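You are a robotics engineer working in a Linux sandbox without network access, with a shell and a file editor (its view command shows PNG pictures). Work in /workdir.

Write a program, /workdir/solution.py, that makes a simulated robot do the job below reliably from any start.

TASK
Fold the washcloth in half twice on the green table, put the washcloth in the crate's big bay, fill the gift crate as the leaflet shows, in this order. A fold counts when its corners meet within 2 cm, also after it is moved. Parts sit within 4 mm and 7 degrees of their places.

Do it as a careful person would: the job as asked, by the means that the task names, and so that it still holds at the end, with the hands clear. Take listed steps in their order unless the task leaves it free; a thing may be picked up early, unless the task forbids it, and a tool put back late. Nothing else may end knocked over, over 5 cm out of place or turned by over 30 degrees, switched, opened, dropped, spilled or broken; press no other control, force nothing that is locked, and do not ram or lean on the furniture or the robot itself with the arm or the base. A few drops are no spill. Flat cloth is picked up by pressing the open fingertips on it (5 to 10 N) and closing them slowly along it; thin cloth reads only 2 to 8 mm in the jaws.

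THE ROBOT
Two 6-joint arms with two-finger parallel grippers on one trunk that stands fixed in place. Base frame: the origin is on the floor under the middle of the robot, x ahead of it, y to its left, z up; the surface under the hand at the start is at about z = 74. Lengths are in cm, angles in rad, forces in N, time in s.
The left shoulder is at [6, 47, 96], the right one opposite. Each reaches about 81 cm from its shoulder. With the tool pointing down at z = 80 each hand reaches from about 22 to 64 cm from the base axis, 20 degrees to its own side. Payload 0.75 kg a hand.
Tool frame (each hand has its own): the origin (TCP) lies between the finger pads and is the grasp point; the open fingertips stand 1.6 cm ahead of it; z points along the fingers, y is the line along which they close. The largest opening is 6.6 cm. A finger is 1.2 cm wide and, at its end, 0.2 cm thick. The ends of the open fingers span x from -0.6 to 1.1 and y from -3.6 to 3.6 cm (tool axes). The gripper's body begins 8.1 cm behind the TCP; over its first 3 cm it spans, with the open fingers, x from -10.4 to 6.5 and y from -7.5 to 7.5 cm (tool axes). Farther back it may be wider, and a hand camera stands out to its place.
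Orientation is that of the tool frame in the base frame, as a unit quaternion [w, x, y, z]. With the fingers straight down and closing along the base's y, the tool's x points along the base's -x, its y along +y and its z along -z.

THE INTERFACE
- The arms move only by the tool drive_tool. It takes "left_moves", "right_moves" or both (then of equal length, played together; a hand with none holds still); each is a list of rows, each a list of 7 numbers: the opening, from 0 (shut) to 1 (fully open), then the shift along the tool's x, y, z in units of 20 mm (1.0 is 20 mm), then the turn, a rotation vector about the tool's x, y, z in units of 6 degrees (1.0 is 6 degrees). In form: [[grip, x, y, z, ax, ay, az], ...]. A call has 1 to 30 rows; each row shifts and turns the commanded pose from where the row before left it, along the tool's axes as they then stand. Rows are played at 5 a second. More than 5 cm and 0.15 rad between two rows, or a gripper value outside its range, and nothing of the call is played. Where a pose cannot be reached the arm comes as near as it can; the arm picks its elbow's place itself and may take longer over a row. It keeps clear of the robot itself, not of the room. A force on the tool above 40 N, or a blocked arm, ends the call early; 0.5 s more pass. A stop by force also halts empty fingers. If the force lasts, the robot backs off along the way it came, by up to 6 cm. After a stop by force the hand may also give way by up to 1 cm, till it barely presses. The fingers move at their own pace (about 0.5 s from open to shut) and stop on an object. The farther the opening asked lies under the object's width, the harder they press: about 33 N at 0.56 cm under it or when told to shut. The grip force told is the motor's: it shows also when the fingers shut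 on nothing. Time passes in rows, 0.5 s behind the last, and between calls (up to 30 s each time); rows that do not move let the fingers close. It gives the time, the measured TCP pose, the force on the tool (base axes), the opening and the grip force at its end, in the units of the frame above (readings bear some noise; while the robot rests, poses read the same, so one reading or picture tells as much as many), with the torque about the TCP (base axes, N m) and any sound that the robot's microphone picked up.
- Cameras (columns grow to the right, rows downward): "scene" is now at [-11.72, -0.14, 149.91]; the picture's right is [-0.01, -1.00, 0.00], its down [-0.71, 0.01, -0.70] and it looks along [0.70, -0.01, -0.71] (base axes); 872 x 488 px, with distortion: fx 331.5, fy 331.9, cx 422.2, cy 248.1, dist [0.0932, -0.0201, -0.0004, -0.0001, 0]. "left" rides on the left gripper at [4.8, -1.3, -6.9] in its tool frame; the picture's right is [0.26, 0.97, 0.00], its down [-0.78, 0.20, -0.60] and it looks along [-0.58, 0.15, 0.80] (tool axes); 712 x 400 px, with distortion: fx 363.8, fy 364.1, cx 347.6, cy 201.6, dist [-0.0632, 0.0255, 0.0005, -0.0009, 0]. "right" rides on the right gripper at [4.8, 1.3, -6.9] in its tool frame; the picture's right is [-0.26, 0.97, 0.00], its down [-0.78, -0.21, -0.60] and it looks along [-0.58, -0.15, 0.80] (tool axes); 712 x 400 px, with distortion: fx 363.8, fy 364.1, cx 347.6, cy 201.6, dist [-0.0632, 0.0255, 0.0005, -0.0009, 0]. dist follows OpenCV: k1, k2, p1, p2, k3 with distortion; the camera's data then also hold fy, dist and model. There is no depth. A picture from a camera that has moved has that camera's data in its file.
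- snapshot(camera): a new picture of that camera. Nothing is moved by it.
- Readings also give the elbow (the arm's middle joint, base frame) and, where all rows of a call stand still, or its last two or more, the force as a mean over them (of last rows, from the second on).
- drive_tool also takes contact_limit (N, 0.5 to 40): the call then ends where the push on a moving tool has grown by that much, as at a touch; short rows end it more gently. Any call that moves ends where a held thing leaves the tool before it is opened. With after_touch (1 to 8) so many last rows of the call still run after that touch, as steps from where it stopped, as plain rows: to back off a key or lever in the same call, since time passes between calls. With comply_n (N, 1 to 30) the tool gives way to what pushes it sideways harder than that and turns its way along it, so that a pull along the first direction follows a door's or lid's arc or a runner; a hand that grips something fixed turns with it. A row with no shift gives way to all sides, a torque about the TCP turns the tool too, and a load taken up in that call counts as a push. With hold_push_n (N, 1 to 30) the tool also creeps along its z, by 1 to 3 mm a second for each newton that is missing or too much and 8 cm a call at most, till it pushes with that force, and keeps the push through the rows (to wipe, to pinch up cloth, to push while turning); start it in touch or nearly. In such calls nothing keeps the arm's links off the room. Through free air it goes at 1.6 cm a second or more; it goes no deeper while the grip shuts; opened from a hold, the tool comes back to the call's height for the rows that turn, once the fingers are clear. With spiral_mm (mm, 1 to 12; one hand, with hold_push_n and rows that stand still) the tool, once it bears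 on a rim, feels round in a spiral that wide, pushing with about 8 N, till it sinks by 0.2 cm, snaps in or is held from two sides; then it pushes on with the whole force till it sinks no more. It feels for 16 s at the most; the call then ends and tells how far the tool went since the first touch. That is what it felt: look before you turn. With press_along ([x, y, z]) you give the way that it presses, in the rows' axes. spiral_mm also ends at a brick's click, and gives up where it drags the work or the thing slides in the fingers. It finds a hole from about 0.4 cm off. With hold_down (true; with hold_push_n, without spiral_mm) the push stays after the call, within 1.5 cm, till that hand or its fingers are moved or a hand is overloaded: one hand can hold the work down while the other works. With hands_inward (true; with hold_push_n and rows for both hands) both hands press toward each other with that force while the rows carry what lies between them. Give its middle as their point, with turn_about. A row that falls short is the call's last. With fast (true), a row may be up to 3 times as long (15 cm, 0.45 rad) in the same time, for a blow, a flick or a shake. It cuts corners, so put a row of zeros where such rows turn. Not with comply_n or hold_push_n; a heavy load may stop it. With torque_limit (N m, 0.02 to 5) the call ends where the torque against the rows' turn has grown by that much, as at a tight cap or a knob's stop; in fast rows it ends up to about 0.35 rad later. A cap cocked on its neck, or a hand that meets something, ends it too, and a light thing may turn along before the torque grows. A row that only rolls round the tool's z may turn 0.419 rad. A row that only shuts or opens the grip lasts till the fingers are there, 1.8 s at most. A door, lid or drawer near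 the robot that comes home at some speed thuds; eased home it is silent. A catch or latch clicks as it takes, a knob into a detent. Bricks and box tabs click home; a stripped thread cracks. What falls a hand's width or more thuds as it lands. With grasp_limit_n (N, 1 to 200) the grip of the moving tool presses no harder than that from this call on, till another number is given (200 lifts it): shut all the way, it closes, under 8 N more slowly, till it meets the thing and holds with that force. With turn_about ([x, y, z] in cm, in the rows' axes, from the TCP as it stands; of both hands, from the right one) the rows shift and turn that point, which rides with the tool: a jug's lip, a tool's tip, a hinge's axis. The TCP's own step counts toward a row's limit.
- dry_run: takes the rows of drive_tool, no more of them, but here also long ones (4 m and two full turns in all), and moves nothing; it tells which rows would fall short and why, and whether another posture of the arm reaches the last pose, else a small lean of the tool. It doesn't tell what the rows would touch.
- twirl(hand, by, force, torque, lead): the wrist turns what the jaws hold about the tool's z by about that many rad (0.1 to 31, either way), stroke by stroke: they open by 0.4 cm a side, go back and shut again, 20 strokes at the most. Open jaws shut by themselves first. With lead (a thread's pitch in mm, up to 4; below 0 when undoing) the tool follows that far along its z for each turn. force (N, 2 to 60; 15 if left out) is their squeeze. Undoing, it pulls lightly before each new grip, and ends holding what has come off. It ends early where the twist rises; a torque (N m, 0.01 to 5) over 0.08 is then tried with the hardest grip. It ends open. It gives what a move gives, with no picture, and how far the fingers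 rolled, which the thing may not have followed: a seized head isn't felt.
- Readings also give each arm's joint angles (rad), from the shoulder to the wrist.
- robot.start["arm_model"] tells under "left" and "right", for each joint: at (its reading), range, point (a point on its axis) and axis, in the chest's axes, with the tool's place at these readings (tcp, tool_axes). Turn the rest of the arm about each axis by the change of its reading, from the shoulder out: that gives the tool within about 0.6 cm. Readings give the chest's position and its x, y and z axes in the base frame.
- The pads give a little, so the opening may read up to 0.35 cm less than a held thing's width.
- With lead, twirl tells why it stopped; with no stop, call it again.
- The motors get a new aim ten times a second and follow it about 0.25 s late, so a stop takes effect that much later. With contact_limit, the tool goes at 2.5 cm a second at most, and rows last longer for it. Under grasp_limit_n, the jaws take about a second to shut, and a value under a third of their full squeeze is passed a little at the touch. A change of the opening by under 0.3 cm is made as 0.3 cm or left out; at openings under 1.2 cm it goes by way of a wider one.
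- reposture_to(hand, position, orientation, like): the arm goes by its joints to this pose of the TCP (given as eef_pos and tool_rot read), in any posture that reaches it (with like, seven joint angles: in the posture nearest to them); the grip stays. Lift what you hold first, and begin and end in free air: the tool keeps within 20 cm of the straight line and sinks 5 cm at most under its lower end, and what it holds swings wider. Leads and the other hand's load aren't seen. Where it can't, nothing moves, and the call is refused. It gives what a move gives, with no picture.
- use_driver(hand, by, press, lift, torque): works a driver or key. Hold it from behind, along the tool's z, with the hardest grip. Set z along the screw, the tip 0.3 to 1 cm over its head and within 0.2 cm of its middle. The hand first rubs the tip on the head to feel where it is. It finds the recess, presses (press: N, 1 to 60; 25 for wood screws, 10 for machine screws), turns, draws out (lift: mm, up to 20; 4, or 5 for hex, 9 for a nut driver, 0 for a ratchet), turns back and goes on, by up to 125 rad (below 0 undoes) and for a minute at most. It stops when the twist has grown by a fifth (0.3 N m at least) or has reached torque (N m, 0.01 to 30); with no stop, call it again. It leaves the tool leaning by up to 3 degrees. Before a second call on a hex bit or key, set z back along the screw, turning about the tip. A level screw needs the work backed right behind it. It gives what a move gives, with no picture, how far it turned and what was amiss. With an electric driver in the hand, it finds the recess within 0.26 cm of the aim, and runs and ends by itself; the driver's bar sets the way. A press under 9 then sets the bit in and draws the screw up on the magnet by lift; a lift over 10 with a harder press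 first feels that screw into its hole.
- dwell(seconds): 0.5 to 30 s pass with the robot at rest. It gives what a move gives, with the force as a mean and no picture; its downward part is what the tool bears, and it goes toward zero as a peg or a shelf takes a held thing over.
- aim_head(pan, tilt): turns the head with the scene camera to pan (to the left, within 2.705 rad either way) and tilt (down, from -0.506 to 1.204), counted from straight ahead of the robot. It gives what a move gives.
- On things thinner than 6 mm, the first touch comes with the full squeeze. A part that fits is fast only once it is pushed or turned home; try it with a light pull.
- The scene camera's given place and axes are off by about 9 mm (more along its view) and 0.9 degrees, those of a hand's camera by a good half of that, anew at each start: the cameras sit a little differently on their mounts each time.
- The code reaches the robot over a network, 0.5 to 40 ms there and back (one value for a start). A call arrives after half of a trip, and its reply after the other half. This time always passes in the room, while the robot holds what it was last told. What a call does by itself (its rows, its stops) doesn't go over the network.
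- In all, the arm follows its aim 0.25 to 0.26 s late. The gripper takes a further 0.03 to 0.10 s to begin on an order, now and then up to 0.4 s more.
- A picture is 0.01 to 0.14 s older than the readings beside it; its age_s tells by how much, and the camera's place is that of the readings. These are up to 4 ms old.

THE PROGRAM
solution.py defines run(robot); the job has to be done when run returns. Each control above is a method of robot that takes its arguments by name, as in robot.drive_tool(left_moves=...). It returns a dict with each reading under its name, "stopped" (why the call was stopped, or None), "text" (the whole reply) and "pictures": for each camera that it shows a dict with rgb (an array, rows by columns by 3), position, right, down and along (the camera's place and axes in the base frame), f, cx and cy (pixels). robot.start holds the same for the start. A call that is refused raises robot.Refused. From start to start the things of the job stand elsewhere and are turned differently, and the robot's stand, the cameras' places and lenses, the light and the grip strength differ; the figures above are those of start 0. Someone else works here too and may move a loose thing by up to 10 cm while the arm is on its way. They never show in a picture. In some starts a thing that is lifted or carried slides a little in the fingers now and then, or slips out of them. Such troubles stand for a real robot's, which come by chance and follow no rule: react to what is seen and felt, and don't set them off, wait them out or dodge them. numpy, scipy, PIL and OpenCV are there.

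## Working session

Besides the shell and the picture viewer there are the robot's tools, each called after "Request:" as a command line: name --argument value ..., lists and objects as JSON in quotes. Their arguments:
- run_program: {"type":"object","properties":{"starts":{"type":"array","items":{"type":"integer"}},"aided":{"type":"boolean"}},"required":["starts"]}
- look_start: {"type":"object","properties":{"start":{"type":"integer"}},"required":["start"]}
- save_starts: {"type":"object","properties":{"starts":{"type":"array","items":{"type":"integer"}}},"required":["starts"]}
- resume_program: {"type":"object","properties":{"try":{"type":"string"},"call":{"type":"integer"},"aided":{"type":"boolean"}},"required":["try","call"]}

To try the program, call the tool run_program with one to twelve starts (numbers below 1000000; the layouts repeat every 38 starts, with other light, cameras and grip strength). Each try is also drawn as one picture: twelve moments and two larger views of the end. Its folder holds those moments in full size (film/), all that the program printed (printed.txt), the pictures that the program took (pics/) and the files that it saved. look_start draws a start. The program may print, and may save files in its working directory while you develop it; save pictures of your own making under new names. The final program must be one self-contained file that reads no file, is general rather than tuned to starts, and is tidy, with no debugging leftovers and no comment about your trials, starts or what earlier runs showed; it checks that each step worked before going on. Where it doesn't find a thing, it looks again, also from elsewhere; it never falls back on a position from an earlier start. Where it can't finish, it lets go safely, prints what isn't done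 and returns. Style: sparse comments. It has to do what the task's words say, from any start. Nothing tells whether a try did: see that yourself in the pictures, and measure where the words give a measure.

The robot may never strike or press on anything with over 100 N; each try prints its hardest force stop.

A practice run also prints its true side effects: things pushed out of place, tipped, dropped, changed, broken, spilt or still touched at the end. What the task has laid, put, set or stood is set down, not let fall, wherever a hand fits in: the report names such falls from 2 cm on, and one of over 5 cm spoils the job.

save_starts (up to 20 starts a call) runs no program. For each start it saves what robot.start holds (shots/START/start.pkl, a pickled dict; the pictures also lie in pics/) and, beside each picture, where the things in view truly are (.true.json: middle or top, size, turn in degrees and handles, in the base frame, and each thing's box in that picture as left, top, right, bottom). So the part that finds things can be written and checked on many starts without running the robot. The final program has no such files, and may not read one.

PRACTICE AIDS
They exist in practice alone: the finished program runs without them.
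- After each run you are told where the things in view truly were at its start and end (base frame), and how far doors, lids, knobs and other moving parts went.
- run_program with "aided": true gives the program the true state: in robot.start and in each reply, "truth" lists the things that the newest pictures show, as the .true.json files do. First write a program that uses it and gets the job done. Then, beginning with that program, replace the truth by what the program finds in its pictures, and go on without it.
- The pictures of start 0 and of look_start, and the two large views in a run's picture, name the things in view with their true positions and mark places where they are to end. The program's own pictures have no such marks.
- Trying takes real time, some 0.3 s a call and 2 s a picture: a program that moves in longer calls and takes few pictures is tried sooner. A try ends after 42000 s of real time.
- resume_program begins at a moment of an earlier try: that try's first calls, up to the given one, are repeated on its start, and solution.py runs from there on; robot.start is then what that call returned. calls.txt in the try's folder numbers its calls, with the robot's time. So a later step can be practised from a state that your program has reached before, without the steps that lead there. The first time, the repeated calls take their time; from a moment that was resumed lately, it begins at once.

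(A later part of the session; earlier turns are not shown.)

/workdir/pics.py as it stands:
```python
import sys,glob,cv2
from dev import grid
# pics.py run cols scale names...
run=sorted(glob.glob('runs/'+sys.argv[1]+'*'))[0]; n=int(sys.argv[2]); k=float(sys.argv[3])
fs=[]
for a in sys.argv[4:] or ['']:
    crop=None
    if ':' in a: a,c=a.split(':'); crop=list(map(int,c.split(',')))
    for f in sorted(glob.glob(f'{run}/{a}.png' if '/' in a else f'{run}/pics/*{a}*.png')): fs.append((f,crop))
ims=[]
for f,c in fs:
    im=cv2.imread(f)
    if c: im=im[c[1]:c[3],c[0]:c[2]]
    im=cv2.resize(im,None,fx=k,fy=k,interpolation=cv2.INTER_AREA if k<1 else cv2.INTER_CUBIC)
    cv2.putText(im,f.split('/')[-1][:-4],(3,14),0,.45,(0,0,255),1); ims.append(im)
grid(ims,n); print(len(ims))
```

```bash
cd /workdir; cat src/d_world.py src/e_setup.py src/i_job.py
```

```text
from src.c_robot import *


# Where things are

def boxes_at(T, boxes):
    """Boxes that were moved and turned by quarters."""
    corners = [apply(T, np.reshape(box[:6], (3, 2)).T.astype(float)) for box in boxes]
    return [(*np.c_[P.min(0), P.max(0)].ravel(), box[6]) for P, box in zip(corners, boxes)]


CRATE = [(-10.2, 10.2, -17.1, 17.1, 0, 0.6, "wood"), (-9.6, 9.6, -3.7, -3.1, 0.6, 5.2, "wood"),
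         (-10.2, -9.6, -17.1, 17.1, 0, 5.2, "wood"), (9.6, 10.2, -17.1, 17.1, 0, 5.2, "wood"),
         (-9.6, 9.6, -17.1, -16.5, 0, 5.2, "wood"), (-9.6, 9.6, 16.5, 17.1, 0, 5.2, "wood")]
RACK = [(-10.4, 10.4, -5.6, 5.6, 0, 1.4, "rack")]
PLATES = {
    "long": [(-9.5, 9.5, -0.15, 0.15, 0, 2.1, "purple")]
    + [(a, b, -0.15, 0.15, 2.1, 4.2, "purple") for a, b in ((-9.5, -3.45), (-3.05, 3.05), (3.45, 9.5))],
    "short": [(-6.3, 6.3, -0.15, 0.15, 2.2, 4.2, "purple")]
    + [(a, b, -0.15, 0.15, 0, 2.2, "purple") for a, b in ((-6.3, -0.18), (0.18, 6.3))],
    "card": [(-2.5, 2.5, -0.1, 0.1, 0, 5.6, "card")]}
SLOTS = (("long", pose((0, 4.5, 0.4))), ("short", pose((-3.2, 0, 0.4))), ("short", pose((-3.2, -4.5, 0.4))),
         ("card", pose((7.25, -2.2, 0.4))))


def rack_shape(slots):
    return Shape(RACK + [box for kind, T in slots for box in boxes_at(T, PLATES[kind])])


JARS = {paint: Shape(tubes=[(2.5, 0, 7.05, paint), (1.28, 7.05, 9.76, paint)], step=0.3) for paint in ("orange", "blue")}
JARS |= {paint: Shape(tubes=[(2.6, 0, top, paint)], step=0.3)
         for paint, top in (("pink", 7.4), ("green", 7.4), ("white", 6.4), ("black", 6.4))}
LEAFLET = Shape([(0, 1, -21, 21, 0, 28.2, "card")], step=5)
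PLAY = np.radians((0.06, 0.1, 0.1, 0.3, 0.3, 0.3))
PARTS = {"scene": slice(0, 6), "crate": slice(6, 9), "rack": slice(9, 12), "left": slice(12, 30),
         "right": slice(30, 48), "held": slice(48, 54)}


def on_plane(view, camera, uv, z):
    d = view.rays(uv) @ camera[:3, :3].T
    return camera[:3, 3] + d * ((z - camera[2, 3]) / np.minimum(d[..., 2:], -0.05))


def blobs(mask, least=30):
    """Outlines of a mask's patches, the largest first."""
    found = cv2.findContours(mask.astype(np.uint8), cv2.RETR_EXTERNAL, cv2.CHAIN_APPROX_NONE)[0]
    return [c[:, 0].astype(float) for c in sorted(found, key=cv2.contourArea, reverse=True) if cv2.contourArea(c) > least]


def rectangle(P):
    """Middle, length, width and the long side's angle of the smallest rectangle round points."""
    middle, (a, b), angle = cv2.minAreaRect(P[:, :2].astype(np.float32))
    return vec(*middle), max(a, b), min(a, b), np.radians(angle + 90 * (b > a))


def locate_jar(view, camera, paint, spots):
    """The spot on which a jar's colour best fills its outline without spilling over, and the score."""
    tubes = JARS[paint].tubes
    spots = spots[view.shows(camera, spots + Z * (tubes[-1][2] - 0.3), paint) > 0.5]
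    if not len(spots):
        return None, 0.0
    ahead = unit((spots - camera[:3, 3]) * (1, 1, 0))
    frames = np.stack([ahead, np.cross(Z, ahead), np.broadcast_to(Z, ahead.shape)], 1)
    turn = np.linspace(0, 2 * np.pi, 8, endpoint=False)
    inside = [(0.75 * r * np.cos(a), 0.75 * r * np.sin(a), z) for r, _, top, _ in tubes for a in turn
              for z in (top - 0.1, top - 1.2)]
    r, _, top, _ = tubes[-1]
    outside = [((r + 0.9) * np.cos(a), (r + 0.9) * np.sin(a), top + 0.2) for a in np.linspace(-1, 1, 5)]
    outside += [(0, s * (tubes[0][0] + 0.8), tubes[0][2] - d) for s in (-1, 1) for d in (0, 1, 2)]
    foot = [(0, s * 1.6, z) for s in (-1, 0, 1) for z in (0.8, 2, 3.2)]
    def share(P, *paints):
        return view.shows(camera, spots[:, None] + np.array(P) @ frames, *paints).mean(1)

    score = share(inside, paint) - share(outside, paint) - 0.5 * share(foot, "table") + 0.2 * share(outside, "table")
    return spots[score.argmax()], score.max()


def table_spots(x0, x1, y0, y1, step):
    return np.stack(np.meshgrid(np.arange(x0, x1, step), np.arange(y0, y1, step), [TABLE]), -1).reshape(-1, 3)


class World:
    """A Kalman filter over the crate, the rack, a held thing and the errors of the scene camera and both arms."""

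    def __init__(self, body):
        self.body = body
        arm = np.r_[0.4, 0.4, 0.4, np.radians((0.45, 0.45, 0.45, 0.8, 1, 1, 1.5, 1.5, 2.5)), PLAY]
        self.x = np.zeros(54)
        self.cov = np.diag(np.r_[0.6, 0.6, 1.0, [0.01] * 3, np.zeros(6), arm, arm, np.zeros(6)] ** 2)
        for arm in body.arms:
            arm.error = self.x[PARTS[arm.name]]
        self.shapes = {"crate": Shape(CRATE), "rack": rack_shape(SLOTS)}
        self.found, self.jars, self.packed, self.leaflet = set(), {}, {}, None
        self.front = self.right_end = self.left_end = self.holder = self.grip = None
        self.tones = {}

    def look(self, arm=None):
        name = arm.name if arm else "scene"
        view = View(self.body.robot.snapshot(camera=name)["pictures"][name])
        view.arm = arm
        for other in self.body.arms:
            if other is arm:
                arm.mask_fingers(view)
            else:
                other.mask_arm(view, self.camera(view))
        tone, share = view.table_tone()
        if share > self.tones.get(name, (0, -1))[1]:
            self.tones[name] = tone, share
        view.sort_colours(self.tones[name][0])
        return view

    def hold(self, arm, shape, grip, doubt):
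        """From now on a shape rides with a hand, at about the pose grip in its frame; with no hand it stands there."""
        self.drop()
        self.holder, self.grip, self.shapes["held"] = arm, grip, shape
        self.reset("held", 0, doubt)
        if arm:
            arm.load = apply(grip, shape.hull[::1 + len(shape.hull) // 120])

    def drop(self):
        if self.holder:
            self.holder.load = np.zeros((0, 3))
        self.holder = self.grip = None

    def in_hand(self, x=None):
        return self.grip @ twist((self.x if x is None else x)[PARTS["held"]])

    def solids(self, *without):
        """Everything known to stand on the table, as shapes and their poses."""
        things = {name: (self.shapes[name], self.place(name)) for name in self.found}
        things |= {paint: (JARS[paint], pose(p)) for paint, p in self.jars.items()}
        things |= {paint: (JARS[paint], self.place("crate") @ pose(p)) for paint, p in self.packed.items()}
        if self.leaflet is not None:
            things["leaflet"] = LEAFLET, self.leaflet
        return [thing for name, thing in things.items() if name not in without]

    def clearance(self, P, radius=0.0, without=(), floor=True):
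        """How near points come to things; up to 3 cm is told."""
        radius = np.broadcast_to(radius, len(P))
        least = min(3.0, (P[:, 2] - radius).min() - TABLE) if floor else 3.0
        for shape, T in self.solids(*without):
            Q = apply(inv(T), P)
            near = np.linalg.norm(Q - shape.middle, axis=1) - radius < shape.radius + least
            if near.any():
                least = min(least, (shape.distance(Q[near]) - radius[near]).min())
        return least

    def place(self, name, x=None):
        x = self.x if x is None else x
        if name == "held":
            return (self.holder.tool(error=x[PARTS[self.holder.name]]) if self.holder else pose()) @ self.in_hand(x)
        x, y, yaw = x[PARTS[name]]
        return pose((x, y, TABLE), rexp(Z * yaw))

    def camera(self, view, x=None):
        x = self.x if x is None else x
        if view.arm:
            return view.arm.tool(error=x[PARTS[view.arm.name]]) @ view.arm.mount
        return view.told @ twist(x[PARTS["scene"]])

    def reset(self, name, value, doubt):
        part = PARTS[name]
        self.x[part] = value
        self.cov[part], self.cov[:, part] = 0, 0
        self.cov[part, part] = np.diag(vec(*doubt) ** 2)

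    def age(self):
        """The play in a joint is forgotten as the joint moves."""
        for arm in self.body.arms:
            i = np.arange(len(self.x))[PARTS[arm.name]][12:]
            keep = np.exp(-arm.travel / 0.12 - arm.travel.max() / 1.0)
            self.x[i] *= keep
            self.cov[i] *= keep[:, None]
            self.cov[:, i] *= keep
            self.cov[i, i] += (1 - keep ** 2) * PLAY ** 2
            arm.travel = np.zeros(6)

    def relation(self, view, name):
        """A thing's pose in the camera as a function of the state, its slopes, and the doubt about it."""
        def seen(x):
            return inv(self.camera(view, x)) @ self.place(name, x)

        H = slopes(lambda d: seen(self.x + d), len(self.x))
        J = slopes(lambda d: twist(d) @ seen(self.x), 6)
        noise = J @ np.diag(vec(0.03, 0.03, 0.06, 0.001, 0.001, 0.001) ** 2) @ J.T
        for _, _, top, _ in self.shapes[name].tubes[:1]:
            tilts = 0.03 * np.array([(0, top, 0, 1, 0, 0), (-top, 0, 0, 0, 1, 0)])
            noise += tilts.T @ tilts
        return seen, H, H @ self.cov @ H.T + noise

    def around(self, name):
        """All that may hide a thing or show behind it."""
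        held = [(self.shapes["held"], self.place("held"))] if self.grip is not None and name != "held" else []
        return self.solids(name) + held

    def match(self, view, name):
        """A thing's pose in a picture, the information on it, the share of its edges found, and the surprise."""
        self.age()
        seen, _, cov = self.relation(view, name)
        reach = 14 if name == "held" and view.arm else 8
        M, info, share = match_shape(view, self.shapes[name], self.place(name), seen(self.x), cov, self.around(name), reach)
        miss = untwist(inv(seen(self.x)) @ M)
        return M, info, share, miss @ np.linalg.solve(cov, miss)

    def loosen(self, name, times):
        """Allows for a thing having been pushed, or having slid in the fingers."""
        if name != "held":
            spread = np.diag((1.5, 1.5, 0.08))
        elif self.holder:
            spread = slopes(lambda d: twist(d) @ self.in_hand(), 6) * (0.6, 0.02, 0.6, 0.004, 0.1, 0.004)
        else:
            spread = np.diag((1.0, 1.0, 0, 0, 0, 0))
        self.cov[PARTS[name], PARTS[name]] += times ** 2 * spread @ spread.T

    def observe(self, view, name, least=0.55):
        """Takes in what a picture shows of the crate, the rack or the held thing. Tells whether it was found."""
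        M, info, share, surprise = self.match(view, name)
        limit = 12 if view.arm or name == "held" else 4
        stages = ((0.3, 0.75), (1, 0.65))
        if name == "held":
            stages = ((1, 0.75), (3, least))[:2 if self.holder else bool(self.shapes[name].tubes)]
        for times, enough in stages:
            if share >= enough and surprise <= limit:
                break
            cov = self.cov.copy()
            self.loosen(name, times)
            wide = self.match(view, name)
            self.body.note("wide", times, share, surprise, wide[2:])
            if wide[2] > max(0.68 if name == "held" else least, share + (0.15 if surprise <= limit else -0.03)):
                M, info, share, surprise = wide
            else:
                self.cov = cov
        self.body.note("observe", name, view.arm and view.arm.name, share, surprise, untwist(inv(self.relation(view, name)[0](self.x)) @ M))
        if share < least:
            return False
        start = self.x.copy()
        for _ in range(3):
            seen, H, cov = self.relation(view, name)
            gain = self.cov @ H.T @ np.linalg.inv(cov)
            self.x[:] = start + gain @ (untwist(inv(seen(self.x)) @ M) + H @ (self.x - start))
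        self.cov -= gain @ (cov - np.linalg.inv(info + np.linalg.inv(cov))) @ gain.T
        self.cov = (self.cov + self.cov.T) / 2
        return True

    def find(self, view, name):
        """Finds the crate or the rack anywhere in a picture."""
        paints, height, size, turn = {"crate": (("wood",), 3.0, (35, 24), np.pi / 2),
                                      "rack": (("wood", "purple"), 1.5, (22, 14), 0)}[name]
        mask = cv2.morphologyEx(view.mask(*paints).astype(np.uint8), cv2.MORPH_CLOSE, np.ones((3, 3)))
        mask = cv2.morphologyEx(mask, cv2.MORPH_OPEN, np.ones((5, 5)))
        before, tries = (self.x.copy(), self.cov.copy()), []
        for outline in blobs(mask, 300)[:4]:
            middle, length, width, yaw = rectangle(on_plane(view, self.camera(view), outline, TABLE + height))
            for half in (0, np.pi) if np.abs(vec(length, width) / size - 1).max() < 0.35 else ():
                value = (*middle, (yaw + turn + half + np.pi) % (2 * np.pi) - np.pi)
                self.reset(name, value, (1.5, 1.5, 0.08))
                tries.append((self.match(view, name)[2], value))
        if tries:
            self.reset(name, max(tries)[1], (1.5, 1.5, 0.08))
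            if self.observe(view, name):
                self.found.add(name)
                return True
        self.x[:], self.cov = before
        return False

    def track(self, view, name):
        """Looks for the crate or the rack where it stood, and then anywhere."""
        return name in self.found and self.observe(view, name, 0.7) or self.find(view, name)

    def find_table(self, view):
        """The green table's near edge and its ends."""
        spots = table_spots(15, 100, -95, 75, 0.5).reshape(340, 170, 3)
        green = view.shows(self.camera(view), spots, "table", "cloth") > 0.5
        self.front = spots[0, np.argmax(green[130:230].mean(0) > 0.5), 0]
        self.right_end = spots[np.argmax(green[:, 30:].mean(1) > 0.4), 0, 1]
        self.left_end = spots[-1 - np.argmax(green[::-1, 30:].mean(1) > 0.4), 0, 1]

    def find_leaflet(self, view):
        """The leaflet is a tent whose white front rises from the table."""
        camera, best = self.camera(view), 0.6
        across = np.linspace(-20, 20, 9)
        probes = (([(0.25, y, 0.7) for y in across], "white", 0.2), ([(-0.9, y, 0) for y in across], "table", 0.25),
                  ([(0.36 * z, y, z) for y in across for z in (4, 10, 20)], "white", 0.35),
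                  ([(0.36 * z, y, z) for y in (-21.8, 21.8) for z in (2, 5)], "table", 0.2))
        spots = table_spots(45, 95, -35, 40, 0.7)
        spots = spots[view.shows(camera, spots + 2 * Z + 0.7 * X, "table") < 0.5]
        for yaw in range(-30, 31, 2) if len(spots) else ():
            score = sum(weight * view.shows(camera, spots[:, None] + np.array(P) @ rz(yaw).T, paint).mean(1)
                        for P, paint, weight in probes)
            if score.max() > best:
                best, self.leaflet = score.max(), pose(spots[score.argmax()], rz(yaw) @ ry(20))

    def find_jar(self, view, paint):
        """Looks for a jar where it stood and then all over the green table, and takes note of where it stands."""
        camera, known = self.camera(view), self.jars.get(paint)
        areas = [table_spots(self.front, 100, self.right_end, 30, 0.5)]
        if known is not None:
            areas.insert(0, table_spots(known[0] - 2, known[0] + 2, known[1] - 2, known[1] + 2, 0.4))
        for spots in areas:
            for shape, T in self.solids(*JARS):
                spots = spots[shape.distance(apply(inv(T), spots + 0.3 * Z)) > 1.5]
            if self.leaflet is not None:
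                Q = apply(inv(self.leaflet), spots)
                spots = spots[(Q[:, 0] < 0) | (np.abs(Q[:, 1]) > 22)]
            spot, score = locate_jar(view, camera, paint, spots)
            self.body.note("jar", paint, spot, score)
            if score > 0.45:
                T, cov = pose(spot), np.diag(vec(0.5, 0.5, 0.1, 1e-3, 1e-3, 1e-3) ** 2)
                M, _, share = match_shape(view, JARS[paint], T, inv(camera) @ T, cov, self.solids(paint))
                self.body.note("fit", (camera @ M)[:3, 3], share)
                if share > 0.72:
                    self.jars[paint] = vec(*(camera @ M)[:2, 3], TABLE)
                    return True
        return False
from src.d_world import *


# Getting ready

PLATFORM = Shape([(-30, 18.3, -60, 60, 0, 83.1, "black")], step=50)
PARK = {name: pose((32, 50 * side, 99), DOWN) for name, side in SIDE.items()}
PANS = (-0.1, 0.3, -0.5)


def facing(yaw, lean=0.0):
    """Fingers down, camera looking toward yaw; a lean swings the fingertips that way."""
    return rz(yaw) @ ry(-lean) @ DOWN


def tip_pose(p, R):
    return pose(p - 1.6 * R[:, 2], R)


def bearing(arm, p):
    d = vec(*p[:2]) - shoulder(arm.name)[:2]
    return np.degrees(np.arctan2(d[1], d[0]))


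def vantage(arm, target, R, distance, spot=(0, -0.3)):
    """The tool's pose from which the hand's camera shows a target at a spot of its picture."""
    return pose(target - distance * R @ arm.mount[:3, :3] @ unit(vec(*spot, 1)) - R @ arm.mount[:3, 3], R)


def apart(one, other):
    """The distance between two arms' hulls."""
    (P, r), (Q, s) = one, other
    thin = cKDTree(P[r == 0]).query(Q)[0] - s
    thick = np.linalg.norm(P[r > 0][:, None] - Q, axis=2) - r[r > 0][:, None] - s
    return min(thin.min(), thick.min())


class Setup:
    def __init__(self, robot):
        self.body = Body(robot)
        self.world = World(self.body)
        self.left, self.right = self.arms = self.body.arms
        self.pan = None

    def room(self, arm, q, width=None, without=(), floor=True):
        P, radius = arm.hull(q, width)
        return min(self.world.clearance(P, radius, without, floor), (PLATFORM.distance(P) - radius).min())

    def fits(self, arm, poses, width=None, without=(), least=0.3):
        """Tells whether an arm reaches all the poses and touches nothing there but the table."""
        return all(arm.reaches(T, 0.02) for T in poses) and all(
            self.room(arm, arm.joints(T), width, without, False) > least for T in poses)

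    def raised(self, arm, T, height):
        """Joint angles for a pose higher up, and nearer or more upright where it has to be."""
        back = unit((shoulder(arm.name) - T[:3, 3]) * (1, 1, 0))
        up = shifted(T, Z * max(0, height - T[2, 3]))
        upright = pose(up[:3, 3], rexp(np.cross(T[:3, 2], -Z)) @ T[:3, :3])
        poses = (shifted(blend(up, upright, t), back * d) for d in range(0, 20, 2) for t in (0, 0.3, 0.6, 1))
        return arm.joints(next((U for U in poses if arm.reaches(U)), T))

    def route(self, arm, goal):
        """The lowest of a few ways to a goal that keeps clear of things."""
        here, end = arm.target(), arm.joints(goal)
        ends = [(T[:3, 3], self.room(arm, q)) for T, q in ((here, arm.aim), (goal, end))]
        ways = []
        for height in (0, 84, 89, 94, 100, 107):
            stops = [arm.aim] + [self.raised(arm, T, height) for T in (here, goal) if T[2, 3] < height - 1] + [end]
            spare = min(self.room(arm, q) - min(
                [2.0] + [room - 0.2 + 0.15 * np.linalg.norm(arm.tool(q)[:3, 3] - p) for p, room in ends])
                for a, b in zip(stops, stops[1:]) for q in arm.swing(b, a, step=2.0))
            ways.append((spare, [q for a, b in zip(stops, stops[1:]) for q in arm.swing(b, a, step=4.0, turn=0.135)]))
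            if spare >= 0:
                break
        spare, path = max(ways, key=lambda way: way[0])
        if spare < -1.0:
            raise Trouble(f"the {arm.name} arm has no free way")
        return path

    def travel(self, goals, last=None):
        """Takes hands to their goals; one of them may be held back to arrive last."""
        for _ in range(3):
            for arm in goals:
                if arm.lost:
                    self.body.anchor(arm)
            paths = {arm: arm.eased(self.route(arm, goal)) for arm, goal in goals.items()}
            if last:
                wait = max(len(path) for arm, path in paths.items() if arm is not last) + 4 - len(paths[last])
                paths[last] = [last.aim] * wait + paths[last]
            stopped = self.body.play(paths)
            if not stopped:
                return
            if "left the tool" in stopped:
                raise Slip("something has slipped out of the fingers")
            self.body.play({arm: arm.swing(arm.aim + (0, -0.07, -0.03, 0, 0.1, 0), step=0.9) for arm in goals})
        raise Trouble(f"an arm was stopped on its way ({stopped})")

    def sweep(self, keys, step=1.5, **options):
        """Moves hands in step with each other along straight lines through their poses."""
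        paths = {arm: [] for arm in keys}
        chains = {arm: [arm.target(), *poses] for arm, poses in keys.items()}
        for legs in zip(*(zip(chain, chain[1:]) for chain in chains.values())):
            moves = np.array([untwist(inv(A) @ B) for A, B in legs])
            n = int(max(np.linalg.norm(moves[:, :3], axis=1).max() / step,
                        np.linalg.norm(moves[:, 3:], axis=1).max() / 0.12)) + 1
            for arm, (A, B) in zip(keys, legs):
                paths[arm] += [arm.joints(blend(A, B, (i + 1) / n)) for i in range(n)]
        return self.body.play(paths, **options)

    def park(self, *arms):
        goals = {arm: PARK[arm.name] for arm in arms or self.arms
                 if arm.lost or not np.allclose(arm.target(), PARK[arm.name], atol=0.3)}
        if goals:
            self.travel(goals)

    def gaze(self, pan):
        if pan != self.pan:
            self.pan = pan
            self.body.call("aim_head", pan=pan, tilt=0.85)

    def overlook(self, arm, target, yaw, distance=30):
        """A pose from which a hand's camera shows a target, or None."""
        poses = (vantage(arm, target, facing(yaw, lean), distance) for lean in range(0, 60, 5))
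        return next((T for T in poses if arm.reaches(T)), None)

    def other_views(self):
        """Pictures from ever more places, for something that did not show."""
        for arm, x, y in ((self.right, 66, -45), (self.right, 64, -18), (self.right, 40, -33), (self.left, 45, 33),
                          (self.left, 58, 8)):
            T = self.overlook(arm, vec(x, y, TABLE + 3), bearing(arm, (x, y)), 36)
            if T is not None:
                self.park(*(other for other in self.arms if other is not arm))
                self.travel({arm: T})
                yield self.world.look(arm)
        self.park()
        for pan in (*PANS[1:], PANS[0]):
            self.gaze(pan)
            yield self.world.look()

    def survey(self):
        """With both hands parked, sees where everything stands now. Gives the jars that do not show."""
        world = self.world
        self.park()
        self.gaze(PANS[0])
        view = world.look()
        lost = [name for name in ("crate", "rack") if not world.track(view, name) and name not in world.found]
        if world.front is None:
            world.find_table(view)
        if world.leaflet is None:
            world.find_leaflet(view)
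        missing = [paint for paint in JARS if paint not in world.packed and not world.find_jar(view, paint)]
        for name in lost:
            if not any(world.find(view, name) for view in self.other_views()):
                raise Trouble(f"the {name} was not found")
        return missing

    def inspect(self, views):
        """Lets hands look at the crate or the rack: views gives each a name, a target and a heading."""
        goals = {arm: self.overlook(arm, target, yaw) for arm, (_, target, yaw) in views.items()}
        goals = {arm: T for arm, T in goals.items() if T is not None}
        if goals:
            self.travel(goals)
        for arm in goals:
            self.world.observe(self.world.look(arm), views[arm][0])

    def prepare(self):
        """Finds the things, and learns from several views how far the cameras and arms are off."""
        world = self.world
        self.park()
        for arm in self.arms:
            for yaw in (25, -25, None):
                if arm.fit_mount(world.look(arm)):
                    break
                if yaw is None:
                    raise Trouble(f"the {arm.name} camera does not show the fingers")
                self.travel({arm: pose((40, 35 * arm.side, 96), facing(yaw, -15))})
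        self.survey()
        crate, rack = (apply(world.place(name), 3 * Z) for name in ("crate", "rack"))
        for yaw in (0, 80, -80):
            self.inspect({self.left: ("rack", rack, -yaw), self.right: ("crate", crate, yaw)})
        self.park(self.right)
        self.inspect({self.left: ("crate", crate + 10 * Y, -70)})
        world.leaflet = None
from src.h_jars import *


# The job

class Job(Packing):
    def steps(self):
        plates = [(name, self.pack_plate, index) for index, name in enumerate(
            ("the long divider", "the first short divider", "the second short divider", "the gift card"))]
        jars = [(f"the {paint} jar", self.pack_jar, paint) for paint in JARS]
        return [("finding things", self.prepare), ("the washcloth", self.pack_cloth), *plates[:3], *jars, plates[3],
                ("clearing the hands", self.park)]

    def set_down(self, arm):
        """Lowers what a hand holds onto the nearest free spot of the table."""
        world, T = self.world, arm.target()
        if world.holder is arm and arm.width > 0.04:
            low = shifted(T, Z * (TABLE - apply(T, arm.load)[:, 2].min()))
            shifts = (table_spots(world.front + 6, 64, -45, 45, 3) - low[:3, 3]) * (1, 1, 0)
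            poses = (shifted(low, d) for d in shifts[np.argsort(np.linalg.norm(shifts, axis=1))])
            goal = next((U for U in poses if self.fits(arm, [U, shifted(U, 4 * Z)], OPEN, least=1.5)), None)
            if goal is not None:
                self.travel({arm: shifted(goal, 4 * Z)})
            self.body.play({arm: arm.line(low if goal is None else goal, step=0.5)}, contact_limit=15)

    def open_hand(self, arm):
        if self.world.holder is arm:
            self.world.drop()
        if arm.opening == 0:
            self.body.grip(arm, min(OPEN, arm.width + 1.2))
            self.body.go(arm, arm.target() @ pose(-7 * Z), step=1.8)

    def let_go(self):
        for arm, action in product(self.arms, (self.set_down, self.open_hand, self.park)):
            try:
                action(arm)
            except (Trouble, self.body.robot.Refused):
                continue


def run(robot):
    job = Job(robot)
    steps = job.steps()
    for done, (_, step, *arguments) in enumerate(steps):
        try:
            step(*arguments)
        except (Trouble, robot.Refused) as trouble:
            job.let_go()
            print(f"Stopped: {trouble}. Not done: {', '.join(name for name, *_ in steps[done:])}.")
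            return
```

```bash
cd /workdir; cp -r src tmp/src_ctx15; cat kit.py full.py m25.py res.sh lg.sh; cat off.py; ls runs/091_start71 runs/091_start71/pics | head -120
```

```text
KIND={'long':'long divider','short':'short divider','card':'gift card'}
def truth_of(job):
    """held thing relative to the crate: truth minus estimate"""
    tr=job.body.robot.truth; w=job.world
    if not tr or w.grip is None: return ''
    if job.fresh: w.look()
    S=w.shapes['held']; P=inv(w.place('crate'))@w.place('held'); e=apply(P,S.middle)
    b=tr["crate's big bay"][0]; R=rz(b['yaw']+90); c=np.array(b['top'])-R@(0,6.7,.6)
    t=min((t for n in (*KIND.values(),*NAMES) for t in tr.get(n,[])),key=lambda t:np.linalg.norm(t['centre']-c-e))
    return 'true',(t['centre']-c)@R,'est',e,'yaw',t['yaw'],round(float(np.degrees(np.arctan2(P[1,0],P[0,0]))),1),'tilt',t.get('tilt'),round(float(np.degrees(np.arccos(min(1,P[2,2])))),1),'crate',c[:2]
NAMES=('bath oil bottle','bath foam bottle','bath salt jar','body scrub jar','body butter jar','clay mask jar')
Setup.truth=truth_of; Setup.fresh=True
Setup.fresh=False
def tc(job,tag):
    t=job.body.robot.truth.get('washcloth',[{}])[0]; C=np.array(t.get('own_corners',np.zeros((4,3))))
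    D=C[:,None]-C; note('CORNERS',tag,C.ravel(),'xy',np.linalg.norm(D[...,:2],axis=2)[np.triu_indices(4,1)],'3d',np.linalg.norm(D,axis=2).max())
def traced(job):
    for name in ('fold_first','fold_second','stow'):
        def wrap(f,name=name):
            def g(*a,**k):
                tc(job,'before '+name); checkpoint(job,'pre_'+name); f(*a,**k)
            return g
        setattr(job,name,wrap(getattr(job,name)))
def do_steps(job,first=0,skip=(),last=99):
    traced(job)
    for k,(name,step,*a) in enumerate(job.steps()):
        if k<first or k in skip or k>last: continue
        try: step(*a)
        except (Trouble,job.body.robot.Refused) as e:
            note('TROUBLE',name,e); print('TROUBLE',name,e); checkpoint(job,f'trouble{k}'); job.let_go()
            if k in (0,2,3,4): return
        if k==1: tc(job,'end')
        note('DONE',name,job.body.robot.last['time']); checkpoint(job,f's{k}')
def verdict(job):
    job.world.look(); job.gaze(-.5); job.world.look(); tr=job.body.robot.truth
    b=tr["crate's big bay"][0]; R=rz(b['yaw']+90); c=np.array(b['top'])-R@(0,6.7,.6)
    for n in (*KIND.values(),*NAMES):
        for t in tr.get(n,[]): note('FINAL',n,(t['centre']-c)@R,t['yaw'],t.get('tilt'))
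    tc(job,'final')
@guarded
def run(robot):
    job=Job(robot); do_steps(job); verdict(job)
#!/bin/bash
# res.sh RUN tag : embeds a checkpoint in tmp/res.py
python3 - $1 $2 <<'PY'
import sys,glob,base64,re
d=sorted(glob.glob('runs/'+sys.argv[1]+'*'))[0]
n=re.findall(r'CHECKPOINT '+sys.argv[2]+r' call (\d+)',open(d+'/log.txt').read())[-1]
b=base64.b64encode(open(f'{d}/cp_{sys.argv[2]}.pkl','rb').read()).decode()
open('tmp/res.py','w').write(f'''BLOB = "{b}"
def resumed(robot, cls):
    import base64
    job = cls.__new__(cls); keep = robot.start
    if 'left_joint angles' not in keep: robot.start = robot.dwell(seconds=0.5)
    job.__init__(robot); restore(job, base64.b64decode(BLOB), {n} + robot.n)
    return job
''')
print('resume',d,'call',n)
PY
#!/bin/bash
# lg.sh RUN [pattern]: short view of logs
for f in runs/$1*/log.txt; do echo "== $f"; grep -E "${2:-TROUBLE|STOPPED|REFUSED|CORNERS|DONE|wide|placed|seated|Error|line [0-9]}" $f | cut -c1-${3:-170}; done
"""offline helpers: a job from a checkpoint or from the truth, pictures from run folders"""
import glob,json,pickle,importlib,sys
import numpy as np,cv2
from truth import things
M=importlib.import_module('src.'+sorted(glob.glob('src/[a-z]_*.py'))[-1][4:-3]); globals().update({k:v for k,v in vars(M).items() if k[0]!='_'})
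np.set_printoptions(precision=2,suppress=True,linewidth=200)
class Fake:
    Refused=Exception
    def __init__(s,n=0): s.start=pickle.load(open(f'shots/{n}/start.pkl','rb'))
def rundir(run): return sorted(glob.glob(f'runs/{run}*'))[0]
def from_cp(run,tag,cls=None):
    job=(cls or Setup)(Fake()); d=pickle.load(open(f'{rundir(run)}/cp_{tag}.pkl','rb')); d['body'].pop('robot',None)
    if len(d['world']['x'])==48: d['world']['x']=np.r_[d['world']['x'],np.zeros(6)]; d['world']['cov']=np.pad(d['world']['cov'],(0,6)); d['world']['tones']=d['body'].pop('tones')
    for k,v in d.get('shapes',{}).items(): job.world.shapes[k]=Shape(*v)
    job.__dict__.update(d['job']); job.world.__dict__.update(d['world']); job.body.__dict__.update(d['body'])
    for a,x in zip(job.arms,d['arms']): a.__dict__.update(x); a.error=job.world.x[PARTS[a.name]]
    job.world.holder=getattr(job,d['holder']) if d.get('holder') else None
    return job
def pic(path):
    p=json.load(open(path[:-4]+'.json')); p['rgb']=cv2.imread(path)[...,::-1]; return p
def view_of(job,run,name):
    v=View(pic(f'{rundir(run)}/pics/{name}.png')); cam=name.split('_')[1]; v.arm=None if cam=='scene' else getattr(job.body,cam)
    if v.arm: v.arm.mask_fingers(v)
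    v.sort_colours(job.world.tones[cam][0]); return v
NAMES={'orange':'bath oil bottle','blue':'bath foam bottle','pink':'bath salt jar','green':'body scrub jar','white':'body butter jar','black':'clay mask jar'}
def mid(t): return np.array(t.get('centre',t.get('top')))
def from_truth(s,cls=None):
    job=(cls or Setup)(Fake(s)); t=things(s); w=job.world
    yaw=lambda n: np.radians([v for k,v in t[n][0].items() if 'yaw' in k or 'turn' in k][0])
    w.x[PARTS['crate']]=*(mid(t["crate's big bay"][0])[:2]-(0,6.7)),0
    if 'divider rack' not in t: t['divider rack']=[dict(t['long divider'][0])]; r=t['divider rack'][0]; r['centre']=mid(r)-rz(r['yaw'])@vec(0,4.5,0)
    w.x[PARTS['rack']]=*mid(t['divider rack'][0])[:2],yaw('divider rack'); w.found={'crate','rack'}
    w.jars={k:vec(*mid(t[n][0])[:2],74) for k,n in NAMES.items() if n in t}
    if 'gift leaflet' in t:
        R=rexp(Z*(yaw('gift leaflet')+np.pi/2)); w.leaflet=pose(vec(*mid(t['gift leaflet'][0])[:2],74)-R@vec(9.7,0,0),R@ry(20))
    for a in job.arms: a.aim=a.q=a.joints(pose((36,45*a.side,101),DOWN))
    return job,t
runs/091_start71:
calls.txt
cp_pre_fold_first.pkl
cp_pre_fold_second.pkl
cp_pre_stow.pkl
cp_s0.pkl
cp_s1.pkl
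cp_s10.pkl
cp_s11.pkl
cp_s12.pkl
cp_s2.pkl
cp_s3.pkl
cp_s4.pkl
cp_s5.pkl
cp_s6.pkl
cp_s7.pkl
cp_s8.pkl
cp_s9.pkl
cp_trouble11.pkl
film
film.png
log.txt
pics
printed.txt
solution.py
times.txt

runs/091_start71/pics:
000_left.json
000_left.png
000_right.json
000_right.png
000_scene.json
000_scene.png
004_left.json
004_left.png
005_right.json
005_right.png
008_scene.json
008_scene.png
010_left.json
010_left.png
011_right.json
011_right.png
014_left.json
014_left.png
015_right.json
015_right.png
018_left.json
018_left.png
019_right.json
019_right.png
023_left.json
023_left.png
026_scene.json
026_scene.png
027_scene.json
027_scene.png
032_scene.json
032_scene.png
033_scene.json
033_scene.png
040_scene.json
040_scene.png
049_scene.json
049_scene.png
056_scene.json
056_scene.png
057_scene.json
057_scene.png
063_scene.json
063_scene.png
071_scene.json
071_scene.png
073_scene.json
073_scene.png
075_scene.json
075_scene.png
078_scene.json
078_scene.png
083_scene.json
083_scene.png
084_scene.json
084_scene.png
090_scene.json
090_scene.png
098_scene.json
098_scene.png
099_scene.json
099_scene.png
101_scene.json
101_scene.png
105_scene.json
105_scene.png
106_scene.json
106_scene.png
108_left.json
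108_left.png
114_scene.json
114_scene.png
115_right.json
115_right.png
123_scene.json
123_scene.png
124_right.json
124_right.png
133_scene.json
133_scene.png
134_right.json
134_right.png
136_right.json
136_right.png
138_left.json
138_left.png
146_scene.json
146_scene.png
147_right.json
147_right.png
155_scene.json
155_scene.png
```

```bash
cd /workdir; grep -n "s10" runs/091_start71/printed.txt; awk '/s10/{f=1} f' runs/091_start71/printed.txt | cut -c1-330 | head -70
```

```text
(no output)
```

```bash
cd /workdir; awk '/CHECKPOINT s10/{f=1} f' runs/091_start71/log.txt | cut -c1-300 | head -70; ls runs/091_start71/pics | grep png | tail -22 | tr '\n' ' '; cat spy.py
```

```text
349 CHECKPOINT s10 call 349
351 observe rack left 0.87 0.60 [ 0.04 -0.07  0.04 -0.   -0.   -0.  ]
355 left grip 1.00 -2.20 [-0.04 -0.02 -0.06  0.   -0.   -0.01] 0.08
356 drawn 0.08 (true [-6.6 55.6  8.2] est [-6.31 55.52  8.1 ] yaw -84.00 -84.40 tilt 0 0.30 crate [ 43.3 -36.4])
358 observe held None 1.00 0.13 [-0.    0.02  0.02  0.    0.01 -0.  ]
359 observe held right 1.00 0.21 [ 0.04 -0.07  0.07 -0.   -0.   -0.  ]
363 clamp right None [ 0.19 -0.54 -0.    0.01 -0.    0.01] 0.00 (true [-9.1 39.1  7.6] est [-8.89 39.01  7.81] yaw -89.00 -89.40 tilt 7 2.00 crate [ 43.3 -36.4])
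366 observe held None 0.88 4.00 [-0.23 -0.08 -0.08 -0.    0.   -0.  ]
367 wide 1 0.72 1.40 (1.00 1.37)
367 observe held right 1.00 1.37 [-0.24 -0.01 -0.14 -0.    0.11  0.  ]
371 clamp right None [ 0.04  0.37  0.16 -0.   -0.   -0.  ] 0.00 (true [-9.5 39.   7.2] est [-9.35 38.74  7.67] yaw -89.00 -89.50 tilt 27 7.50 crate [ 43.3 -36.4])
374 observe held None 0.81 4.43 [-0.41 -0.11 -0.51 -0.   -0.01 -0.  ]
375 wide 1 0.51 2.34 (0.78 8.01)
375 observe held right 0.78 8.01 [-0.68  0.03 -0.34 -0.    0.27 -0.  ]
375 TROUBLE the gift card the card plate does not show in the hand
375 CHECKPOINT trouble11 call 375
381 DONE the gift card 537.00
381 CHECKPOINT s11 call 381
381 DONE clearing the hands 537.00
381 CHECKPOINT s12 call 381
384 FINAL long divider [  0.1 -10.    2.7] -180.00 0
384 FINAL short divider [  3.4 -10.    2.7] -90.00 2
384 FINAL short divider [ -3.1 -10.    2.7] -90.00 0
384 FINAL gift card [-11.3  32.5   0.1] -91.00 90
384 FINAL bath oil bottle [ 6.5 -6.3  5.5] -86.00 0
384 FINAL bath foam bottle [  6.6 -13.    5.5] -132.00 0
384 FINAL bath salt jar [ 0.4 -6.7  4.3] -176.00 0
384 FINAL body scrub jar [  0.2 -13.4   4.3] 177.00 0
384 FINAL body butter jar [-6.2 -6.8  3.8] -134.00 0
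384 FINAL clay mask jar [ -6.2 -13.2   3.8] 145.00 0
384 CORNERS final [ 51.4 -20.5  74.9  52.2 -21.6  76.8  52.2 -20.4  76.1  51.7 -20.1  75.6] xy [1.36 0.81 0.5  1.2  1.58 0.58] 3d 2.34
309_right.png 320_right.png 324_right.png 332_right.png 335_scene.png 337_right.png 340_right.png 346_right.png 357_right.png 361_right.png 368_right.png 371_right.png 381_right.png 383_left.png 390_scene.png 391_right.png 398_scene.png 399_right.png 406_scene.png 407_right.png 414_scene.png 416_scene.png import pickle, time, traceback, os
np.set_printoptions(precision=2, suppress=True, linewidth=220)
LOG = open('log.txt', 'w'); TIMES = open('times.txt', 'w')
def fmt(w):
    if isinstance(w, (float, np.floating)): return f'{w:.2f}'
    if isinstance(w, np.ndarray): return np.array2string(w, precision=2).replace('\n', '')
    if isinstance(w, (list, tuple)): return '(' + ' '.join(map(fmt, w)) + ')'
    return str(w)
class Spy:
    def __init__(s, robot): s.r, s.start, s.Refused, s.n, s.last, s.truth = robot, robot.start, robot.Refused, 0, robot.start, {}; s.keep(robot.start)
    def keep(s, r):
        t = r.get('truth')
        if t:
            new = {}
            for x in (t['things'] if isinstance(t, dict) else t): new.setdefault(x['name'], []).append(x)
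            s.truth.update(new)
    def __getattr__(s, name):
        def f(**k):
            s.n += 1; t0 = time.time()
            try: r = getattr(s.r, name)(**k)
            except s.Refused as e:
                note('REFUSED', name, e); raise
            s.keep(r); TIMES.write(f"{s.n} {name} {r.get('time', 0):.1f} {time.time() - t0:.1f} {time.time() % 1e4:.0f}\n"); TIMES.flush()
            if 'time' in r: s.last = r
            if r.get('stopped'): note('STOPPED', name, r['stopped'])
            return r
        return f
SPY = [None]
def note(*w):
    LOG.write(f'{SPY[0].n:03d} ' + ' '.join(map(fmt, w)) + '\n'); LOG.flush()
Body.note = lambda self, *w: note(*w)
def checkpoint(job, tag):
    r = job.body.robot; job.body.robot = None
    pickle.dump(job.__dict__, open(f'cp_{tag}.pkl', 'wb')) if False else pickle.dump(dump(job), open(f'cp_{tag}.pkl', 'wb'))
    job.body.robot = r; note('CHECKPOINT', tag, 'call', r.n)
def dump(job):
    import copy
    plain = lambda o: {k: v for k, v in o.__dict__.items() if is_plain(v)}
    return dict(job=plain(job), world=plain(job.world), body=plain(job.body), arms=[plain(a) for a in job.arms], holder=job.world.holder and job.world.holder.name, shapes={k:(v.boxes,v.tubes,v.step) for k,v in job.world.shapes.items()})
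def is_plain(v):
    if isinstance(v, dict): return all(is_plain(k) and is_plain(x) for k, x in v.items())
    if isinstance(v, (list, tuple, set)): return all(map(is_plain, v))
    return v is None or isinstance(v, (np.ndarray, np.generic, str, int, float, bool))
def restore(job, path, call):
    d = pickle.loads(path); d['body'].pop('robot', None)
    if len(d['world']['x'])==48: d['world']['x']=np.r_[d['world']['x'],np.zeros(6)]; d['world']['cov']=np.pad(d['world']['cov'],(0,6)); d['world']['tones']=d['body'].pop('tones')
    for k,v in d.get('shapes',{}).items(): job.world.shapes[k]=Shape(*v)
    job.__dict__.update(d['job']); job.world.__dict__.update(d['world']); job.body.__dict__.update(d['body'])
    for a, x in zip(job.arms, d['arms']):
        a.__dict__.update(x); a.error = job.world.x[PARTS[a.name]]
    job.world.holder=getattr(job,d['holder']) if d.get('holder') else None
    job.body.robot.n = call
def guarded(f):
    def run(robot):
        SPY[0] = Spy(robot)
        try: f(SPY[0])
        except Exception:
            LOG.write(traceback.format_exc()); LOG.flush(); print(traceback.format_exc()[-300:])
    return run
```

```bash
cd /workdir; python3 pics.py 091_start71 2 1 383_left 391_right 399_right 407_right 390_scene 398_scene; tail -45 runs/091_start71/calls.txt | cut -c1-200 | head -32; grep -h "clamp right" runs/09*/log.txt runs/07*/log.txt runs/069*/log.txt | cut -c1-100
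```

```text
6
340 479.9 s snapshot
341 481.8 s drive_tool
342 482.9 s drive_tool
343 483.9 s drive_tool
344 484.6 s drive_tool
345 485.3 s drive_tool
346 486.1 s drive_tool
347 487.2 s drive_tool
348 489.8 s drive_tool
349 489.9 s snapshot
350 494.0 s drive_tool
351 494.0 s snapshot
352 496.1 s drive_tool
353 496.8 s drive_tool
354 497.5 s drive_tool
355 498.6 s drive_tool
356 500.3 s drive_tool
357 504.5 s drive_tool
358 504.5 s snapshot
359 504.7 s snapshot
360 506.8 s drive_tool
361 507.7 s drive_tool
362 508.4 s drive_tool
363 509.8 s drive_tool
364 511.7 s drive_tool
365 513.2 s drive_tool
366 513.2 s snapshot
367 513.4 s snapshot
368 515.8 s drive_tool
369 516.5 s drive_tool
370 517.2 s drive_tool
371 518.6 s drive_tool
097 clamp right None [-0.21 -0.14  0.06  0.01 -0.   -0.01] 0.17 (true [-4.2 30.9  7.8] est [-4.1  30
126 clamp right None [-0.07 -0.07  0.    0.   -0.    0.  ] 0.17 (true [-4.4 33.4  7.9] est [-4.32 33
101 clamp right None [ 0.25  0.13  0.13 -0.01  0.01 -0.  ] 0.19 (true [-4.8 36.4  8. ] est [-4.67 36
131 clamp right None [ 0.04  0.05  0.12 -0.   -0.   -0.  ] 0.19 (true [-4.9 39.2  7.7] est [-4.82 39
158 clamp right None [-0.07 -0.06  0.03 -0.    0.   -0.  ] 0.19 (true [-4.1 38.7  8. ] est [-4.12 38
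350 clamp right None [-0.21 -0.05  0.03 -0.   -0.01  0.  ] 0.10 (true [-4.6 36.9  8.5] est [-4.56 36
097 clamp right None [ 0.07 -0.09  0.    0.    0.01 -0.  ] 0.18 (true [-4.7 30.8  8.8] est [-4.57 30
122 clamp right None [-0.03 -0.07  0.07 -0.01  0.   -0.  ] 0.18 (true [-4.9 33.5  8.1] est [-4.83 33
150 clamp right None [ 0.11 -0.03  0.22  0.    0.01 -0.01] 0.18 (true [-5.2 33.8  8. ] est [-5.21 33
314 clamp right None [-0.09 -0.1  -0.09  0.    0.   -0.  ] 0.07 (true [-5.1 31.8  8.6] est [-5.02 31
106 clamp right None [ 0.23 -0.04  0.24 -0.    0.    0.  ] 0.21 (true [-4.3 31.9  7.9] est [-4.05 31
137 clamp right None [-0.04 -0.06  0.02  0.    0.   -0.  ] 0.21 (true [-4.2 34.8  7.7] est [-4.04 34
166 clamp right None [ 0.29  0.04  0.12 -0.    0.01  0.  ] 0.21 (true [-4.1 34.6  7.8] est [-3.94 34
353 clamp right None [-0.06 -0.13  0.05 -0.    0.    0.  ] 0.09 (true [-4.1 32.8  8.8] est [-3.89 32
103 clamp right None [-0.01  0.05  0.16  0.    0.    0.  ] 0.18 (true [-9.4 37.2  8. ] est [-9.21 37
132 clamp right None [ 0.01  0.05  0.   -0.   -0.    0.  ] 0.18 (true [-9.4 39.8  7.9] est [-9.11 39
161 clamp right None [ 0.07  0.07  0.04 -0.01 -0.   -0.01] 0.18 (true [-9.8 40.   7.8] est [-9.63 39
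363 clamp right None [ 0.19 -0.54 -0.    0.01 -0.    0.01] 0.00 (true [-9.1 39.1  7.6] est [-8.89 39
371 clamp right None [ 0.04  0.37  0.16 -0.   -0.   -0.  ] 0.00 (true [-9.5 39.   7.2] est [-9.35 38
099 clamp right None [ 0.02  0.03  0.18  0.    0.   -0.  ] 0.18 (true [-4.7 31.1  7.6] est [-4.55 31
126 clamp right None [-0.07 -0.05  0.05  0.   -0.    0.  ] 0.18 (true [-4.5 33.5  7.7] est [-4.54 33
170 clamp right None [ 0.11  0.04  0.07 -0.    0.01  0.  ] 0.18 (true [-4.8 33.6  7.6] est [-4.66 33
326 clamp right None [ 0.05 -0.08  0.11  0.   -0.   -0.  ] 0.09 (true [-4.6 31.7  8.7] est [-4.49 31
149 clamp right None [ 0.19  0.03 -0.08  0.01 -0.01  0.01] 0.18 (true [-1.5 35.2 13. ] est [-1.47 35
197 clamp right None [ 0.01 -0.02 -0.08  0.    0.    0.  ] 0.18 (true [-4.3 38.4  7.9] est [-4.24 38
123 clamp right None [ 0.03 -0.13  0.02  0.    0.   -0.  ] 0.18 (true [-2.2 35.5 13.2] est [-2.06 35
165 clamp right None [ 0.22 -0.05  0.23 -0.    0.   -0.  ] 0.18 (true [-4.8 38.4  7.8] est [-4.7  38
226 clamp right None [ 0.21 -0.06  0.03 -0.    0.01 -0.  ] 0.18 (true [-4.2 38.4  8. ] est [-4.05 38
101 clamp right None [-0.02  0.03  0.11  0.   -0.01 -0.  ] 0.18 (true [-4.4 35.8  8. ] est [-4.36 35
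123 clamp right None [-0.08  0.    0.06  0.   -0.    0.01] 0.18 (true [-4.1 38.   7.9] est [-4.04 38
154 clamp right None [ 0.05 -0.05  0.05  0.    0.01  0.  ] 0.18 (true [-2.3 35.  12.8] est [-2.11 35
200 clamp right None [-0.04 -0.05  0.04  0.    0.   -0.  ] 0.18 (true [-4.  38.4  7.8] est [-3.91 38
244 clamp right None [ 0.04  0.01  0.02  0.   -0.    0.01] 0.08 (true [-2.  34.9 12.8] est [-1.94 35
```

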